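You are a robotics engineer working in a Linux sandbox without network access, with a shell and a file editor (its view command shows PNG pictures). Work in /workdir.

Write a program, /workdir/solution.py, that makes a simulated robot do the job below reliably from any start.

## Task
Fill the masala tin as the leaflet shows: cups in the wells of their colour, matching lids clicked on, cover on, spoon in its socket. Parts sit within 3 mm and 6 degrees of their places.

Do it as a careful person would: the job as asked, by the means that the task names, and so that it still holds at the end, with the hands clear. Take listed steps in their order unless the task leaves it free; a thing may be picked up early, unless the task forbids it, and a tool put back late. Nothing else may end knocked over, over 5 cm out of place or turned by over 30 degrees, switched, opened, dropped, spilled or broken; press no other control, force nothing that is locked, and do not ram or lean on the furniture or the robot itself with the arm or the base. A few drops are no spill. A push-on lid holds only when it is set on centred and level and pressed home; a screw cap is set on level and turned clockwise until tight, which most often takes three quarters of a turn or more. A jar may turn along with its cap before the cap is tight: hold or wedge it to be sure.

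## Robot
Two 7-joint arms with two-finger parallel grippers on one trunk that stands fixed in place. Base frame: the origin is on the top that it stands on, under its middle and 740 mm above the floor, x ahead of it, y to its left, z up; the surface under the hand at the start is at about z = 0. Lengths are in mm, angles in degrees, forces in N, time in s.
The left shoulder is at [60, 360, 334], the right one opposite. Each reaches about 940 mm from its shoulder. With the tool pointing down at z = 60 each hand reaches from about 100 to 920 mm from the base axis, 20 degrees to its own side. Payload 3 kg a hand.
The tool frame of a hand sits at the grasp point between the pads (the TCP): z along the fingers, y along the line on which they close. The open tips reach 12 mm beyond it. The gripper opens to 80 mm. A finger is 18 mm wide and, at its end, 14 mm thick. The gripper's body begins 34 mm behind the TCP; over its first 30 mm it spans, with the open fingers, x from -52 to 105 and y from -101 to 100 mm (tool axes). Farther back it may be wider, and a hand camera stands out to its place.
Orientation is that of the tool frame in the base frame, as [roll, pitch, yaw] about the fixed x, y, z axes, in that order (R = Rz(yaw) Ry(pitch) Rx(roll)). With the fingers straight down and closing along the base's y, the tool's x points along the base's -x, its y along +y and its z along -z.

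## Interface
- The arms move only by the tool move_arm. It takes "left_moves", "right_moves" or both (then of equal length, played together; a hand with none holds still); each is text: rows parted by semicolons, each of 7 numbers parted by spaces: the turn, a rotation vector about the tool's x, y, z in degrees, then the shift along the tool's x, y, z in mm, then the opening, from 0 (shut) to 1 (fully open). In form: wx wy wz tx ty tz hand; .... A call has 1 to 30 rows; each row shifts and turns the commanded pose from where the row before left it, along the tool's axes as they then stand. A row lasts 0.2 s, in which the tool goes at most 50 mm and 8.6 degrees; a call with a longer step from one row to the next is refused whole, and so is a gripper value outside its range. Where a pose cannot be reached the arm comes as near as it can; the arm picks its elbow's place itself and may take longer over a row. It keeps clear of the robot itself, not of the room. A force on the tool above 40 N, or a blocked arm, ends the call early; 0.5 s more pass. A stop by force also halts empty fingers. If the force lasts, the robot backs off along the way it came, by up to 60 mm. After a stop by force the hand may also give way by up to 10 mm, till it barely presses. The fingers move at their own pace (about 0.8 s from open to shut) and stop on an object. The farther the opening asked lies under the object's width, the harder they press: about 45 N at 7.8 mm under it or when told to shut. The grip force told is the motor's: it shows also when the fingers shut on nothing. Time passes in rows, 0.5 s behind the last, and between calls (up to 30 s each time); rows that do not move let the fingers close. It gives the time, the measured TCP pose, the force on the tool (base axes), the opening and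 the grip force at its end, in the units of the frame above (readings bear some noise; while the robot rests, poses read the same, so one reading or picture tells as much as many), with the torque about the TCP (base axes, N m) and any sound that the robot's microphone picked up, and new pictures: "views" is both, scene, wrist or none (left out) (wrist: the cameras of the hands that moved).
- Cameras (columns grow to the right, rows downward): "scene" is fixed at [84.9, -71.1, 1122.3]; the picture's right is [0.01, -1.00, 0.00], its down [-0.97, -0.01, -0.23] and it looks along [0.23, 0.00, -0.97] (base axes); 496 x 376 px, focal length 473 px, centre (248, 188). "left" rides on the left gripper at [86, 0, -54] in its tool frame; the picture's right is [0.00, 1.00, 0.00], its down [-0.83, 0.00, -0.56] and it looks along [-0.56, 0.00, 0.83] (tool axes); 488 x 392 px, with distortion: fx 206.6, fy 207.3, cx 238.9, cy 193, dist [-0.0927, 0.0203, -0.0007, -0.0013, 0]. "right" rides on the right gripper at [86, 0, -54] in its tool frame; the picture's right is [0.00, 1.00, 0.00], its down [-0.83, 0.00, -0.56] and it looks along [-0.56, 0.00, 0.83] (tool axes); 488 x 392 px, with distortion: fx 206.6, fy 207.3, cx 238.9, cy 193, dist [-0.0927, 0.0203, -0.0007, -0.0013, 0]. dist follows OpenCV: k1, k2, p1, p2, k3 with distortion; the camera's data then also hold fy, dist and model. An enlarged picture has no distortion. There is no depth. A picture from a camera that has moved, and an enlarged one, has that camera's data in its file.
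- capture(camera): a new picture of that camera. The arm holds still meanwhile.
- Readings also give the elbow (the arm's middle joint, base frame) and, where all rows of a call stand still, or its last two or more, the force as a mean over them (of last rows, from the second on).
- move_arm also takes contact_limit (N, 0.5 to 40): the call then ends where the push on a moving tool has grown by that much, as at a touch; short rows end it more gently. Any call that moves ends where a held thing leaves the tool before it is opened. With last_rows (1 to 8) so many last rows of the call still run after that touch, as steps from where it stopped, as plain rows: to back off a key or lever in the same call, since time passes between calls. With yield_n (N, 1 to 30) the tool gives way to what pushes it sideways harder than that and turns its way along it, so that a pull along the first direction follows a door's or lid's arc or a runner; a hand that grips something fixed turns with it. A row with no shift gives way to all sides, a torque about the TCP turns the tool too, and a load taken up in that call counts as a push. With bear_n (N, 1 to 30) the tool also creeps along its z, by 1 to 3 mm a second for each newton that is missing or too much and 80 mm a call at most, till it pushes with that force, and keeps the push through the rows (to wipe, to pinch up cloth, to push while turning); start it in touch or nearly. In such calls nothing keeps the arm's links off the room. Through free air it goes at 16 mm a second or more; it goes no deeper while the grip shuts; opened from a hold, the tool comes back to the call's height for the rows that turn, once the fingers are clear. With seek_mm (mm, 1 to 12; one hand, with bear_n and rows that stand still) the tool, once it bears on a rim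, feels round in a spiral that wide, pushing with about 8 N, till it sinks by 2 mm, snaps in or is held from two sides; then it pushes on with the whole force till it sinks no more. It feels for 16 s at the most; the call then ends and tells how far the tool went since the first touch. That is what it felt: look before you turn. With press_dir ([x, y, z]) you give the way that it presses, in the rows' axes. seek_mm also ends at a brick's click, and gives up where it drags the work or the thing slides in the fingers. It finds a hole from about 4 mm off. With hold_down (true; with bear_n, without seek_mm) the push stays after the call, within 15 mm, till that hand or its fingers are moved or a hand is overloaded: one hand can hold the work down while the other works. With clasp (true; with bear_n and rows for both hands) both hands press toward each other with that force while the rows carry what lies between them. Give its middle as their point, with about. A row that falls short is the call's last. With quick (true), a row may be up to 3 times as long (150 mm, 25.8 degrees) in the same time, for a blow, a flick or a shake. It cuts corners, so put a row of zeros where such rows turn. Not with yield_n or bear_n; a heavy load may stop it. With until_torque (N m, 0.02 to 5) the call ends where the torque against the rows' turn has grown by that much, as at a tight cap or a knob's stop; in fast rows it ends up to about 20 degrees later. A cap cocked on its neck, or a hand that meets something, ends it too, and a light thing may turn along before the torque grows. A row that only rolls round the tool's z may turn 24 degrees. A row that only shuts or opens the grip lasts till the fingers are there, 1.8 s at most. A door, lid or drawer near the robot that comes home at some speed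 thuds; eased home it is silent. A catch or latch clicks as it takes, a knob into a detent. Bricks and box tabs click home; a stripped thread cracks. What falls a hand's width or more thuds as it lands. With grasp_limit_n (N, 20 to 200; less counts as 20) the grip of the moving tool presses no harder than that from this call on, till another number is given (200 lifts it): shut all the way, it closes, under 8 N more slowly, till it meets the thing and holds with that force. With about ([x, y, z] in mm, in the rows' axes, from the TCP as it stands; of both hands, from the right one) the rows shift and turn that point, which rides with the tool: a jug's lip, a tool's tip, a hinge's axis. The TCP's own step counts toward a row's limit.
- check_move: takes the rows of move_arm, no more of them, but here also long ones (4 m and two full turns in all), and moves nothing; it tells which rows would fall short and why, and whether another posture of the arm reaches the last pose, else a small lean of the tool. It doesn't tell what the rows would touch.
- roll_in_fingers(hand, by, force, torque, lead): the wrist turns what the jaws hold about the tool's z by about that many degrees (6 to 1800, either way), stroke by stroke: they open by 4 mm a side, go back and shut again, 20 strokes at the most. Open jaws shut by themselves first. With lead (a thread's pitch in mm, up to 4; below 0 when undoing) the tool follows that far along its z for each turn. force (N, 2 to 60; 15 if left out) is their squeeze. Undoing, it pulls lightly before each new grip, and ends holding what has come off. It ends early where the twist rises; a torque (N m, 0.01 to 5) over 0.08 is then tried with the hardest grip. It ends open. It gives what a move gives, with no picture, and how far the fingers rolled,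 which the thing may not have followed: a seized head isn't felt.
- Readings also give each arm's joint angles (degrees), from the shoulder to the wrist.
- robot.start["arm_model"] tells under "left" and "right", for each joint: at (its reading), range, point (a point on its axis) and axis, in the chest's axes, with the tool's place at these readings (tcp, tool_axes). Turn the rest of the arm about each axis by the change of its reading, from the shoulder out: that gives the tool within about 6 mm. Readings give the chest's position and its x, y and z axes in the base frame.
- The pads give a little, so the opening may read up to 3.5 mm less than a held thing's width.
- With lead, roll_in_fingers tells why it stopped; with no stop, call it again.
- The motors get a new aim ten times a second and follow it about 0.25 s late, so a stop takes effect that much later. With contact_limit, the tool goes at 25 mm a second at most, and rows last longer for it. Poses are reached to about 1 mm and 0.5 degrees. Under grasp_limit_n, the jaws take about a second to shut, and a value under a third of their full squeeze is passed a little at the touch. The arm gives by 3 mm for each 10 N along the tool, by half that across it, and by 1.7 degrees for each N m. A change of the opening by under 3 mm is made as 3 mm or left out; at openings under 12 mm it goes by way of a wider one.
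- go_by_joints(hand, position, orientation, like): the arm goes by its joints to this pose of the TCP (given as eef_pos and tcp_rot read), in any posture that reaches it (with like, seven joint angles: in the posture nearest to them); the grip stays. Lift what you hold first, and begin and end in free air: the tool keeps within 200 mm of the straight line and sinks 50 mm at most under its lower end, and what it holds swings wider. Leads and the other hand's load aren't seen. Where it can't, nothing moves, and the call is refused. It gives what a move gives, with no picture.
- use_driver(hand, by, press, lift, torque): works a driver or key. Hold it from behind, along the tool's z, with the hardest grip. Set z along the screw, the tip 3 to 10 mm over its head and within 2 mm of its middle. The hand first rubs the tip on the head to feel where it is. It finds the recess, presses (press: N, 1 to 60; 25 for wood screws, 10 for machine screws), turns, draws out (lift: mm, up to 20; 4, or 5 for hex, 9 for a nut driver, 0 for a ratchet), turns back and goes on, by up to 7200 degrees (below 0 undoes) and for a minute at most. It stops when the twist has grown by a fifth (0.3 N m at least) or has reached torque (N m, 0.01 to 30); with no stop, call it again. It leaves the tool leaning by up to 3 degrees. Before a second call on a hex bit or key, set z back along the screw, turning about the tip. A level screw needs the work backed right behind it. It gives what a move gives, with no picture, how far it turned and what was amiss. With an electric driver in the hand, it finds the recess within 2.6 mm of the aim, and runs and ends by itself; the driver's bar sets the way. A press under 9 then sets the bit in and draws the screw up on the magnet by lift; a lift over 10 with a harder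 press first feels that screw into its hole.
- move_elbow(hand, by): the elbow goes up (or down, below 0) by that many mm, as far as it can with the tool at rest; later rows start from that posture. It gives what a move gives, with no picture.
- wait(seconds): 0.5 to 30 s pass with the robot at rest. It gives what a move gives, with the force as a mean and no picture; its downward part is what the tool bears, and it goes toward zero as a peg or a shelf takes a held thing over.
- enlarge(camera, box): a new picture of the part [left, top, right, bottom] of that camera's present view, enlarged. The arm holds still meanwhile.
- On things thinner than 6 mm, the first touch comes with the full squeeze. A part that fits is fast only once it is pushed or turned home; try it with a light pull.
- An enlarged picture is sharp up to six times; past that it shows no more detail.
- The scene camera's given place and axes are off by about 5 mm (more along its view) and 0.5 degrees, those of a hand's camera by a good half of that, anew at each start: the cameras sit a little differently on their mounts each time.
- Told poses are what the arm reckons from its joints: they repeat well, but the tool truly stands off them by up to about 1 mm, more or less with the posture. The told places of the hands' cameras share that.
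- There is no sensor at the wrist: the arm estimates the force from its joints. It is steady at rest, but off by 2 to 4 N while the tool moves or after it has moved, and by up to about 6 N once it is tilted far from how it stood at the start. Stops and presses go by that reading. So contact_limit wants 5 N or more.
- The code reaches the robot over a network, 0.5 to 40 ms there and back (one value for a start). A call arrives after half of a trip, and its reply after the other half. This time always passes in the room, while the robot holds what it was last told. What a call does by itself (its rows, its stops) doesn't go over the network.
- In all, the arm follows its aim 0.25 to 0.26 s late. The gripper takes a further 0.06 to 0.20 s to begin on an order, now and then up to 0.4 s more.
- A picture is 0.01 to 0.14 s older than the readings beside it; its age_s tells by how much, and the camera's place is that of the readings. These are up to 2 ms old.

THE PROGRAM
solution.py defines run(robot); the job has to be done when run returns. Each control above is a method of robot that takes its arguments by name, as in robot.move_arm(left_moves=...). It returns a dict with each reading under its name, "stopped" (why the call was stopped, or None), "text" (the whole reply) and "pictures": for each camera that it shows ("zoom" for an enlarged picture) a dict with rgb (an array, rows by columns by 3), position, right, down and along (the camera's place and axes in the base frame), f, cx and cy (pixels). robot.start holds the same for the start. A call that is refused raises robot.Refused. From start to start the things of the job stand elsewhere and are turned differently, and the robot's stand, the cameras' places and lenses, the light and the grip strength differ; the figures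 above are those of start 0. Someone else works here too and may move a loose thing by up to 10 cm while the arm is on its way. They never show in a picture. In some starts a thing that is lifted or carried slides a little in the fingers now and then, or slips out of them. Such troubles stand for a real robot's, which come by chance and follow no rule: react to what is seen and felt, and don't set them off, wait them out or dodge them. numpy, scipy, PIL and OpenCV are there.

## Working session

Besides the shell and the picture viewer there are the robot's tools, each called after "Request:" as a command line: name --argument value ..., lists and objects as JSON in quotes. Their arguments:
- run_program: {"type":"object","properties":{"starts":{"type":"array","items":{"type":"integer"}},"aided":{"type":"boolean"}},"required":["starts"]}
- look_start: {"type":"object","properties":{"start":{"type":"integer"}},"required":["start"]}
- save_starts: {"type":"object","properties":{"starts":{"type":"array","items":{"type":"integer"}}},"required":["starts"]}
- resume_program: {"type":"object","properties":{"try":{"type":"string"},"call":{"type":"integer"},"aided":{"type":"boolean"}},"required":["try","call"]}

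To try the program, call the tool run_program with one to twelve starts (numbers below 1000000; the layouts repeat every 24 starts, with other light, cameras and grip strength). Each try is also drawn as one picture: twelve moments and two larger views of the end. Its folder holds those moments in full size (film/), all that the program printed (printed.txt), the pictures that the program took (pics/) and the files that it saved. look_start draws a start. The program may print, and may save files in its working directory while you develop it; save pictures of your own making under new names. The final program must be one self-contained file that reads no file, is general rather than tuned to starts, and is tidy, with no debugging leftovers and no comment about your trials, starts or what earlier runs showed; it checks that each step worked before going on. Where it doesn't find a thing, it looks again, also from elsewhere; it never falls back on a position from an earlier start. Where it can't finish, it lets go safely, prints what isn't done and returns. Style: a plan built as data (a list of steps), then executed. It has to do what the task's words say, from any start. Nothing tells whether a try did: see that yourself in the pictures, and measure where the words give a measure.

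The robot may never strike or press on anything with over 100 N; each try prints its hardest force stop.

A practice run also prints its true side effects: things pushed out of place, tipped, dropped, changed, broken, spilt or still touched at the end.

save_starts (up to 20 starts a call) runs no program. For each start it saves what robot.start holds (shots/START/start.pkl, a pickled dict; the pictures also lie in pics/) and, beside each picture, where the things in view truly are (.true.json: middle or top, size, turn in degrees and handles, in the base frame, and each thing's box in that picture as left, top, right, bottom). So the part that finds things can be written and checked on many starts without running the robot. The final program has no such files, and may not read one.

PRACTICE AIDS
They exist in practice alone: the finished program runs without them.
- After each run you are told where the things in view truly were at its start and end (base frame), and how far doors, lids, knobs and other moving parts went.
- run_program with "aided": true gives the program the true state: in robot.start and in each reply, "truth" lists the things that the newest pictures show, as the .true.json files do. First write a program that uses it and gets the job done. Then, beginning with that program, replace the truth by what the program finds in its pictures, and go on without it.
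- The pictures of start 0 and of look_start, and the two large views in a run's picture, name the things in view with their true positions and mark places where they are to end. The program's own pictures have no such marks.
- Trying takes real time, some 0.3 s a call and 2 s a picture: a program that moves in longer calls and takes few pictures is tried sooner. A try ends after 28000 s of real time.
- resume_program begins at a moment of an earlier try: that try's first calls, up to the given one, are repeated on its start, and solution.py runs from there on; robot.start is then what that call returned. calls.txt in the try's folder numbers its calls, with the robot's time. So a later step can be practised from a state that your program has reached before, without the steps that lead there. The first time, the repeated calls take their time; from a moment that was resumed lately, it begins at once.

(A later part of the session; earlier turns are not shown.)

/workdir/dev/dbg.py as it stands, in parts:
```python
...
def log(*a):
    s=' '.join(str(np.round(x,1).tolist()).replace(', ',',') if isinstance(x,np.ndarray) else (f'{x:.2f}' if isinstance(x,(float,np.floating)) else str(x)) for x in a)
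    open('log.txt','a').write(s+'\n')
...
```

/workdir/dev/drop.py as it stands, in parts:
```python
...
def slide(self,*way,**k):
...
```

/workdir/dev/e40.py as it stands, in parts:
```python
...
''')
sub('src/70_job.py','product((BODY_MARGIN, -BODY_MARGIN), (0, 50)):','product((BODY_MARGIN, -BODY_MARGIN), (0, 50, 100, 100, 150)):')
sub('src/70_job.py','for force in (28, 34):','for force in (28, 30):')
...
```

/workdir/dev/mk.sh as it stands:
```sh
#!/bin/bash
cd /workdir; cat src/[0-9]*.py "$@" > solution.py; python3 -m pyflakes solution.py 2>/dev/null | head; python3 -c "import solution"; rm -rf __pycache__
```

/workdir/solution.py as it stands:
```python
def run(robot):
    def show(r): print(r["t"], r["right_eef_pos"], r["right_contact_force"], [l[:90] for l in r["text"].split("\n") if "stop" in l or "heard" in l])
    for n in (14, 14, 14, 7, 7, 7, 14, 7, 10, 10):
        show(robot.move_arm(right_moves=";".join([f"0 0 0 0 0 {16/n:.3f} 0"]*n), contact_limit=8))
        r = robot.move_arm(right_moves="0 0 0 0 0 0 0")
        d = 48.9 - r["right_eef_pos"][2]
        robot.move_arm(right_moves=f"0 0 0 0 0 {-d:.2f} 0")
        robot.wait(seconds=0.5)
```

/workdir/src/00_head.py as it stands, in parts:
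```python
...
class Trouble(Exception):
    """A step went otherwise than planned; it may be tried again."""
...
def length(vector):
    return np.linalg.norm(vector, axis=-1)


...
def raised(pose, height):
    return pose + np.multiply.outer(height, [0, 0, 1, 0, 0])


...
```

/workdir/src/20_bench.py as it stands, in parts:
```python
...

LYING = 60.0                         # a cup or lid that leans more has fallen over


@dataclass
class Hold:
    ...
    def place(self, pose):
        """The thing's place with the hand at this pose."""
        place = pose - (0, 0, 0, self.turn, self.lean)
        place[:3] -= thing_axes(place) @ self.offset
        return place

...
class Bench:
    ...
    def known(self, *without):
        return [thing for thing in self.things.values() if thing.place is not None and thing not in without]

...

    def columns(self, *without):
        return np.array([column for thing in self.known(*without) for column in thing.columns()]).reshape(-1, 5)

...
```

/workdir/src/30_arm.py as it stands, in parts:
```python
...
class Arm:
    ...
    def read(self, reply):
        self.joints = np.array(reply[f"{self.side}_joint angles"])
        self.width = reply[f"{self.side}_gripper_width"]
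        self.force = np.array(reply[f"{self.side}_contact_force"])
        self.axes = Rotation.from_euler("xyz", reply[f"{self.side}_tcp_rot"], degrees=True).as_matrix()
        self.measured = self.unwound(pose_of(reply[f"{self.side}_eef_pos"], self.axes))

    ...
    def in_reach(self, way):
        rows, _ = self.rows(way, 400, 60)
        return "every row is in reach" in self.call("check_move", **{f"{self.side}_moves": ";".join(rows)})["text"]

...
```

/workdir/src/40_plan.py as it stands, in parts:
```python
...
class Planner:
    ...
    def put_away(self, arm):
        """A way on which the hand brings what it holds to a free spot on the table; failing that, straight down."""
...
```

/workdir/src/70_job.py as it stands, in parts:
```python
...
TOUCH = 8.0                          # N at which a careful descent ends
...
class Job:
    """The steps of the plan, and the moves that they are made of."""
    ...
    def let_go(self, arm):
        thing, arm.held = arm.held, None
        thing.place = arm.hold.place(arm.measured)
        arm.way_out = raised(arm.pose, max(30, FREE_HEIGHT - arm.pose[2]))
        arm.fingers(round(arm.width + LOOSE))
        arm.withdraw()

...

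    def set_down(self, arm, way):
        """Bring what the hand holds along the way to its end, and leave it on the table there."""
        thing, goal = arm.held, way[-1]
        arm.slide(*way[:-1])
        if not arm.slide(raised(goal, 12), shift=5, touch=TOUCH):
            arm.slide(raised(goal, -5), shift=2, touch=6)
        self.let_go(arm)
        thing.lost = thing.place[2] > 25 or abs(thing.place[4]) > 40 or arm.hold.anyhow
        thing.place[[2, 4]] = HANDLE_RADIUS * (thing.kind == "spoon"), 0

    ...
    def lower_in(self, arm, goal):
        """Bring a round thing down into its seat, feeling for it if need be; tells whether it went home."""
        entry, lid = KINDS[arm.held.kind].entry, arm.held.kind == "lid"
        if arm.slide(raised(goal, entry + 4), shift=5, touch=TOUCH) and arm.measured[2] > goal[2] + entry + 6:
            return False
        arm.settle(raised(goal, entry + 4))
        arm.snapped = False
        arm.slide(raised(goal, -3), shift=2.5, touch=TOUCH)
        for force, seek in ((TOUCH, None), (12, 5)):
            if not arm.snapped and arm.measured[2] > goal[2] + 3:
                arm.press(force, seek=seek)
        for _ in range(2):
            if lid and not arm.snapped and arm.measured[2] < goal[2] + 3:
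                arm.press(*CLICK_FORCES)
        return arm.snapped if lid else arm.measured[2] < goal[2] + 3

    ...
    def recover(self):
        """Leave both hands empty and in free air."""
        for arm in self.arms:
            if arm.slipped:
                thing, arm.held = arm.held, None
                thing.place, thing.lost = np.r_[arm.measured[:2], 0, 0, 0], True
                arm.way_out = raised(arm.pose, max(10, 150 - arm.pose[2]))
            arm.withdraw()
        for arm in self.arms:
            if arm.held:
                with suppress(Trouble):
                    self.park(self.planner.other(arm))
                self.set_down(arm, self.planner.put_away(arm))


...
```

```bash
cd /workdir; python3 - <<'E'
p='src/70_job.py'; s=open(p).read()
old=s[s.index('    def set_down(self'):s.index('        self.let_go(arm)\n        thing.lost = thing.place[2] > 25')]
new='''    def set_down(self, arm, way, anywhere=False):
        """Bring what the hand holds along the way to its end, and leave it there if it meets the table."""
        thing, goal = arm.held, way[-1]
        arm.slide(*way[:-1])
        if not arm.slide(raised(goal, 12), shift=5, touch=TOUCH):
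            arm.slide(raised(goal, -5), shift=1.2, touch=6)
        if arm.measured[2] > goal[2] + 11 and not (anywhere or arm.hold.anyhow):
            self.bench.doubt(arm.hold.place(arm.measured), thing)
            arm.slide(way[-2], shift=20)
            raise Trouble(f"something lies where the {thing.name} was to go")
'''
s=s.replace(old,new)
s=s.replace("self.set_down(arm, self.planner.put_away(arm))","self.set_down(arm, self.planner.put_away(arm), anywhere=True)")
s=s.replace("""        arm.slide(raised(goal, -3), shift=2.5, touch=TOUCH)
""","""        arm.slide(raised(goal, 1 if arm.held.kind == "cup" else -3), shift=2.5, touch=TOUCH)
""")
open(p,'w').write(s)
p='src/20_bench.py'; s=open(p).read()
s=s.replace('''    def columns(self, *without):
        return np.array([column''','''    def doubt(self, place, *without):
        """Something unforeseen is at this place: the loose things round it have to be looked for again."""
        for thing in self.known(*without):
            gap = min(length(place[:2] - (x, y)) - radius for x, y, _, radius, _ in thing.columns())
            thing.lost |= bool(gap < MOVED_BY + CUP_RADIUS and not thing.home)

    def columns(self, *without):
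        return np.array([column''')
s=s.replace('''LYING = 60.0                         # a cup or lid that leans more has fallen over
''','''LYING = 60.0                         # a cup or lid that leans more has fallen over
MOVED_BY = 100.0                     # how far someone else may shift a loose thing
''')
open(p,'w').write(s)
E
grep -n "MOVED\|100" src/60_eyes.py | head; grep -n "lost" src/60_eyes.py; cat dev/drop.py | head -60
```

```text
110:        """Give each lost thing that these views show its place."""
112:            lost = [thing for thing in self.bench.lost() if thing.kind == kind]
113:            if not lost:
115:            sights = list(self.candidates(views, lost[0], len(lost) + 9))
116:            misfits = np.array([[sight.misfit(thing) for sight in sights] for thing in lost])
119:                    self.bench.put(lost[i], sights[j].place)
187:        tin.lost = True
208:        thing.lost = sight.score < (DOUBTFUL if turn else SURE) or sight.misfit(thing) > OTHER_COLOUR
210:            thing.lost |= self.sight(views, thing, place).search((span, span, 0, turn, 0)).score > sight.score
211:        if not thing.lost:
213:        return not thing.lost
224:                thing.lost |= sight.share > 0.3 and sight.search((8, 8, 0, 0, 0)).score < GONE
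227:        if self.bench.lost():
228:            raise Trouble(f"not where it was: {', '.join(thing.name for thing in self.bench.lost())}")

# ==== practice only: let things fall on purpose
DONE=set(); RNG=[]; P_DROP={'cup':.6,'lid':.6,'cover':.7,'spoon':0}
_slide=Arm.slide
def slide(self,*way,**k):
    t=self.held
    if t is not None and len(way)==2 and not k and t.name not in DONE and length(way[-1][:2]-JOB[0].bench.tin.place[:2])<140:
        if not RNG: RNG.append(np.random.default_rng(int(abs(self.robot.start['left_eef_pos'][0]*1000+self.robot.start['pictures']['scene']['position'][0]*977))))
        rng=RNG[0]; DONE.add(t.name)
        if rng.random()<P_DROP[t.kind]:
            rows,poses=self.rows(way,ROW_SHIFT,ROW_TURN)
            d=length(poses[:,:2]-poses[-1,:2]); i=int(np.abs(d-rng.uniform(15,200)).argmin())
            rows=rows[:i+1]+[' '.join(r.split()[:6]+[f'{(self.width+14)/80:.3f}']) for r in (rows[i+1:]+['0 0 0 0 0 0 0']*2)[:2]]
            for f in range(0,len(rows),30): self.call('move_arm',**{f'{self.side}_moves':';'.join(rows[f:f+30])})
            self.take_stock(); self.opening=1; self.fingers(0); log('## DROP',t.name,poses[i],'d',d[i]); self.check_grip()
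    return _slide(self,*way,**k)
Arm.slide=slide
```

```bash
cd /workdir; sed -i 's/goal\[2\] + 11 and not (anywhere/goal[2] + 8 and not (anywhere/' src/70_job.py; cat > dev/blocked.py <<'E'

# ==== practice only: send the first planned set-downs onto the tin or onto another loose thing
_set_down=Job.set_down; COUNT=[0]
def set_down(self,arm,way,anywhere=False):
    if not anywhere and arm.held.kind!='spoon' and COUNT[0]<2:
        way=way.copy(); spot=arm.hold.place(way[-1])[:2]; tin=self.bench.tin.place[:2]
        if COUNT[0]==0: target=tin+108*(spot-tin)/length(spot-tin)
        else: target=min((t.place[:2] for t in self.bench.known(arm.held) if t.kind in('cup','lid') and not t.home),key=lambda p:length(p-spot))+(8,0)
        way[-2:,:2]+=target-spot
        if length(target-spot)<220 and arm.in_reach(way):
            COUNT[0]+=1; log('## BLOCK',arm.held.name,spot,target)
        else: way[-2:,:2]-=target-spot
    return _set_down(self,arm,way,anywhere)
Job.set_down=set_down
E
dev/mk.sh dev/dbg.py dev/blocked.py
```

```text
(no output)
```

Request:
run_program --starts '[217,197,205,41]'

```text
start 217: the program ran to its end; ended at 1003 s after 679 calls; force stops 0; side effects: none; picture: runs/062_start217/film.png
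truly, at the start (base frame, mm): masala tin base middle [304.0, 63.0, 18.0], turned -90.0 degrees; masala cup middle [48.0, 190.0, 21.0], turned 140.0 degrees; turmeric cup middle [241.0, 424.0, 21.0], turned 65.0 degrees; chilli cup middle [233.0, 539.0, 21.0], turned -100.0 degrees; fennel cup middle [263.0, 249.0, 21.0], turned -133.0 degrees; mustard cup middle [509.0, 172.0, 21.0], turned 92.0 degrees; cumin cup middle [500.0, 257.0, 21.0], turned -143.0 degrees; coriander cup middle [409.0, 357.0, 21.0], turned -103.0 degrees; masala tin cover middle [404.0, -199.0, 43.0], turned -92.0 degrees; spice spoon middle [491.0, 57.0, 6.0], turned -161.0 degrees; masala lid middle [99.0, -145.0, 12.0], turned -23.0 degrees; turmeric lid middle [314.0, 334.0, 12.0], turned -114.0 degrees; chilli lid middle [104.0, 37.0, 12.0], turned -43.0 degrees; fennel lid middle [21.0, -194.0, 12.0], turned -4.0 degrees; mustard lid middle [342.0, 529.0, 12.0], turned -58.0 degrees; cumin lid middle [237.0, -292.0, 12.0], turned 38.0 degrees
truly, at the end (base frame, mm): masala tin base middle [305.0, 63.0, 18.0], turned -90.0 degrees; masala cup middle [306.0, 77.0, 25.0], turned -173.0 degrees; turmeric cup middle [373.0, 77.0, 25.0], turned 5.0 degrees; chilli cup middle [338.0, 18.0, 25.0], turned -101.0 degrees; fennel cup middle [269.0, 17.0, 25.0], turned 167.0 degrees; mustard cup middle [237.0, 78.0, 25.0], turned 136.0 degrees; cumin cup middle [270.0, 137.0, 25.0], turned -114.0 degrees; coriander cup middle [339.0, 136.0, 25.0], turned -162.0 degrees; masala tin cover middle [304.0, 78.0, 59.0], turned -92.0 degrees; spice spoon middle [305.0, -54.0, 57.0], turned -90.0 degrees; masala lid middle [306.0, 77.0, 52.0], turned -23.0 degrees; turmeric lid middle [373.0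, 77.0, 52.0], turned -115.0 degrees; chilli lid middle [338.0, 18.0, 52.0], turned -43.0 degrees; fennel lid middle [269.0, 17.0, 52.0], turned -34.0 degrees; mustard lid middle [237.0, 78.0, 52.0], turned -58.0 degrees; cumin lid middle [270.0, 137.0, 52.0], turned 53.0 degrees
masala cup into its well: something lies where the masala cup was to go
chilli cup into its well: something lies where the chilli cup was to go
cumin lid onto its cup: no room to take the cumin lid that way
The masala tin is filled and closed.

start 197: the program ran to its end; ended at 1177 s after 758 calls; force stops 0; side effects: none; picture: runs/062_start197/film.png
truly, at the start (base frame, mm): masala tin base middle [344.0, 97.0, 18.0], turned -90.0 degrees; masala cup middle [554.0, 447.0, 21.0], turned -94.0 degrees; turmeric cup middle [118.0, 121.0, 21.0], turned 73.0 degrees; chilli cup middle [287.0, 281.0, 21.0], turned -175.0 degrees; fennel cup middle [458.0, 480.0, 21.0], turned 112.0 degrees; mustard cup middle [463.0, 560.0, 21.0], turned 17.0 degrees; cumin cup middle [509.0, 344.0, 21.0], turned 95.0 degrees; coriander cup middle [176.0, 425.0, 21.0], turned -49.0 degrees; masala tin cover middle [429.0, -240.0, 43.0], turned -161.0 degrees; spice spoon middle [506.0, 68.0, 6.0], turned -172.0 degrees; masala lid middle [115.0, -187.0, 12.0], turned 59.0 degrees; turmeric lid middle [315.0, 434.0, 12.0], turned 158.0 degrees; chilli lid middle [72.0, 206.0, 12.0], turned -140.0 degrees; fennel lid middle [195.0, -352.0, 12.0], turned -139.0 degrees; mustard lid middle [290.0, 541.0, 12.0], turned -163.0 degrees; cumin lid middle [92.0, 11.0, 12.0], turned -23.0 degrees
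truly, at the end (base frame, mm): masala tin base middle [344.0, 98.0, 18.0], turned -90.0 degrees; masala cup middle [343.0, 112.0, 25.0], turned -90.0 degrees; turmeric cup middle [413.0, 112.0, 25.0], turned 69.0 degrees; chilli cup middle [378.0, 54.0, 25.0], turned -175.0 degrees; fennel cup middle [310.0, 54.0, 25.0], turned 37.0 degrees; mustard cup middle [275.0, 113.0, 25.0], turned 68.0 degrees; cumin cup middle [309.0, 172.0, 25.0], turned 111.0 degrees; coriander cup middle [378.0, 172.0, 25.0], turned -108.0 degrees; masala tin cover middle [345.0, 114.0, 59.0], turned -176.0 degrees; spice spoon middle [344.0, -19.0, 57.0], turned -88.0 degrees; masala lid middle [343.0, 112.0, 52.0], turned 77.0 degrees; turmeric lid middle [413.0, 112.0, 52.0], turned 176.0 degrees; chilli lid middle [378.0, 54.0, 52.0], turned -138.0 degrees; fennel lid middle [310.0, 54.0, 52.0], turned -124.0 degrees; mustard lid middle [275.0, 113.0, 52.0], turned -146.0 degrees; cumin lid middle [309.0, 172.0, 52.0], turned -35.0 degrees
turmeric cup into its well: the turmeric cup slipped
cumin cup into its well: something lies where the cumin cup was to go
chilli lid onto its cup: something lies where the chilli lid was to go
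chilli lid onto its cup: the chilli lid isn't where it was
cumin lid onto its cup: not where it was: cumin lid
The masala tin is filled and closed.

start 205: the program crashed; ended at 704 s after 488 calls; force stops 0; side effects: md cover is still touched; picture: runs/062_start205/film.png
truly, at the start (base frame, mm): masala tin base middle [339.0, -109.0, 18.0], turned -90.0 degrees; masala cup middle [274.0, 203.0, 21.0], turned -110.0 degrees; turmeric cup middle [167.0, 177.0, 21.0], turned -65.0 degrees; chilli cup middle [555.0, 274.0, 21.0], turned -143.0 degrees; fennel cup middle [427.0, 68.0, 21.0], turned -117.0 degrees; mustard cup middle [522.0, 68.0, 21.0], turned -144.0 degrees; cumin cup middle [558.0, 189.0, 21.0], turned 137.0 degrees; coriander cup middle [343.0, 98.0, 21.0], turned -12.0 degrees; masala tin cover middle [330.0, -436.0, 43.0], turned -93.0 degrees; spice spoon middle [494.0, -60.0, 6.0], turned -174.0 degrees; masala lid middle [125.0, -30.0, 12.0], turned -1.0 degrees; turmeric lid middle [417.0, 206.0, 12.0], turned 131.0 degrees; chilli lid middle [96.0, 70.0, 12.0], turned -24.0 degrees; fennel lid middle [157.0, -499.0, 12.0], turned 40.0 degrees; mustard lid middle [270.0, 375.0, 12.0], turned 99.0 degrees; cumin lid middle [120.0, -159.0, 12.0], turned -83.0 degrees
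truly, at the end (base frame, mm): masala tin base middle [339.0, -109.0, 18.0], turned -90.0 degrees; masala cup middle [339.0, -96.0, 25.0], turned -109.0 degrees; turmeric cup middle [407.0, -94.0, 25.0], turned -5.0 degrees; chilli cup middle [375.0, -154.0, 25.0], turned -128.0 degrees; fennel cup middle [304.0, -156.0, 25.0], turned -129.0 degrees; mustard cup middle [271.0, -95.0, 25.0], turned -99.0 degrees; cumin cup middle [305.0, -35.0, 25.0], turned 155.0 degrees; coriander cup middle [373.0, -36.0, 25.0], turned -25.0 degrees; masala tin cover middle [329.0, -436.0, 130.0], turned -93.0 degrees; spice spoon middle [405.0, 307.0, 6.0], turned 153.0 degrees; masala lid middle [339.0, -96.0, 52.0], turned 0.0 degrees; turmeric lid middle [407.0, -94.0, 52.0], turned 132.0 degrees; chilli lid middle [375.0, -154.0, 52.0], turned -24.0 degrees; fennel lid middle [304.0, -156.0, 52.0], turned 86.0 degrees; mustard lid middle [271.0, -95.0, 52.0], turned 115.0 degrees; cumin lid middle [305.0, -35.0, 52.0], turned -83.0 degrees
cumin cup into its well: the cumin cup isn't where it was
mustard lid onto its cup: something lies where the mustard lid was to go
Traceback (most recent call last):
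  File "solution.py", line 2159, in run
    try: _run(robot)
         ~~~~^^^^^^^
  File "solution.py", line 2080, in run
    if not attempt(job, *step):
           ~~~~~~~^^^^^^^^^^^^
  File "solution.py", line 2154, in attempt
    return _attempt(job,title,step,*a)
  File "solution.py", line 2070, in attempt
    step(job, *arguments)
    ~~~~^^^^^^^^^^^^^^^^^
  File "solution.py", line 2000, in seat
    self.bring_home(missing[0])
    ~~~~~~~~~~~~~~~^^^^^^^^^^^^
  File "solution.py", line 1949, in bring_home
    arm, way = self.fetch(thing)
               ~~~~~~~~~~^^^^^^^
  File "solution.py", line 1883, in fetch
    self.shift_aside(thing)
    ~~~~~~~~~~~~~~~~^^^^^^^
  File "solution.py", line 1870, in shift_aside
    self.set_down(transfer.arm, self.take(mover, transfer))
    ~~~~~~~~~~~~~^^^^^^^^^^^^^^^^^^^^^^^^^^^^^^^^^^^^^^^^^^
  File "solution.py", line 2169, in set_down
    else: target=min((t.place[:2] for t in self.bench.known(arm.held) if t.kind in('cup','lid') and not t.home),key=lambda p:length(p-spot))+(8,0)
                 ~~~^^^^^^^^^^^^^^^^^^^^^^^^^^^^^^^^^^^^^^^^^^^^^^^^^^^^^^^^^^^^^^^^^^^^^^^^^^^^^^^^^^^^^^^^^^^^^^^^^^^^^^^^^^^^^^^^^^^^^^^^
ValueError: min() iterable argument is empty

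start 41: the program ran to its end; ended at 952 s after 624 calls; force stops 0; side effects: none; picture: runs/062_start41/film.png
truly, at the start (base frame, mm): masala tin base middle [366.0, 84.0, 18.0], turned -87.0 degrees; masala cup middle [403.0, 377.0, 21.0], turned -37.0 degrees; turmeric cup middle [226.0, 278.0, 21.0], turned 104.0 degrees; chilli cup middle [223.0, 506.0, 21.0], turned -166.0 degrees; fennel cup middle [431.0, 283.0, 21.0], turned 14.0 degrees; mustard cup middle [558.0, 229.0, 21.0], turned -131.0 degrees; cumin cup middle [544.0, 308.0, 21.0], turned 172.0 degrees; coriander cup middle [308.0, 388.0, 21.0], turned -63.0 degrees; masala tin cover middle [442.0, -250.0, 43.0], turned 7.0 degrees; spice spoon middle [539.0, 112.0, 6.0], turned -134.0 degrees; masala lid middle [184.0, -19.0, 12.0], turned -171.0 degrees; turmeric lid middle [528.0, 426.0, 12.0], turned -130.0 degrees; chilli lid middle [433.0, 453.0, 12.0], turned -92.0 degrees; fennel lid middle [248.0, -99.0, 12.0], turned -109.0 degrees; mustard lid middle [443.0, 548.0, 12.0], turned -74.0 degrees; cumin lid middle [161.0, -251.0, 12.0], turned 80.0 degrees
truly, at the end (base frame, mm): masala tin base middle [366.0, 84.0, 18.0], turned -87.0 degrees; masala cup middle [365.0, 98.0, 25.0], turned -34.0 degrees; turmeric cup middle [435.0, 101.0, 25.0], turned -148.0 degrees; chilli cup middle [403.0, 39.0, 25.0], turned -171.0 degrees; fennel cup middle [335.0, 37.0, 25.0], turned -29.0 degrees; mustard cup middle [297.0, 95.0, 25.0], turned -74.0 degrees; cumin cup middle [329.0, 157.0, 25.0], turned 175.0 degrees; coriander cup middle [397.0, 159.0, 25.0], turned -16.0 degrees; masala tin cover middle [366.0, 99.0, 59.0], turned 10.0 degrees; spice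 spoon middle [371.0, -33.0, 57.0], turned -87.0 degrees; masala lid middle [365.0, 98.0, 52.0], turned -169.0 degrees; turmeric lid middle [435.0, 101.0, 52.0], turned -128.0 degrees; chilli lid middle [403.0, 39.0, 52.0], turned -86.0 degrees; fennel lid middle [335.0, 37.0, 52.0], turned -107.0 degrees; mustard lid middle [297.0, 95.0, 52.0], turned -70.0 degrees; cumin lid middle [329.0, 157.0, 52.0], turned 52.0 degrees
turmeric cup into its well: something lies where the turmeric cup was to go
coriander cup into its well: something lies where the coriander cup was to go
The masala tin is filled and closed.
```

```bash
cd /workdir; dev/mk.sh; python3 dev/unused.py; cp solution.py dev/solution_063.py; wc -l solution.py; grep -nE "open\(|pickle|truth|log\(|start[0-9]|TODO" solution.py; awk 'length>140' solution.py | wc -l
```

```text
unused ['run']
attrs stored only []
long [(786, 134), (1148, 134), (1593, 133), (1832, 133)]
2084 solution.py
1015:        self.tone = np.log(cv2.GaussianBlur(picture["rgb"].astype(np.float32), (0, 0), 0.7) + 18)
0
```

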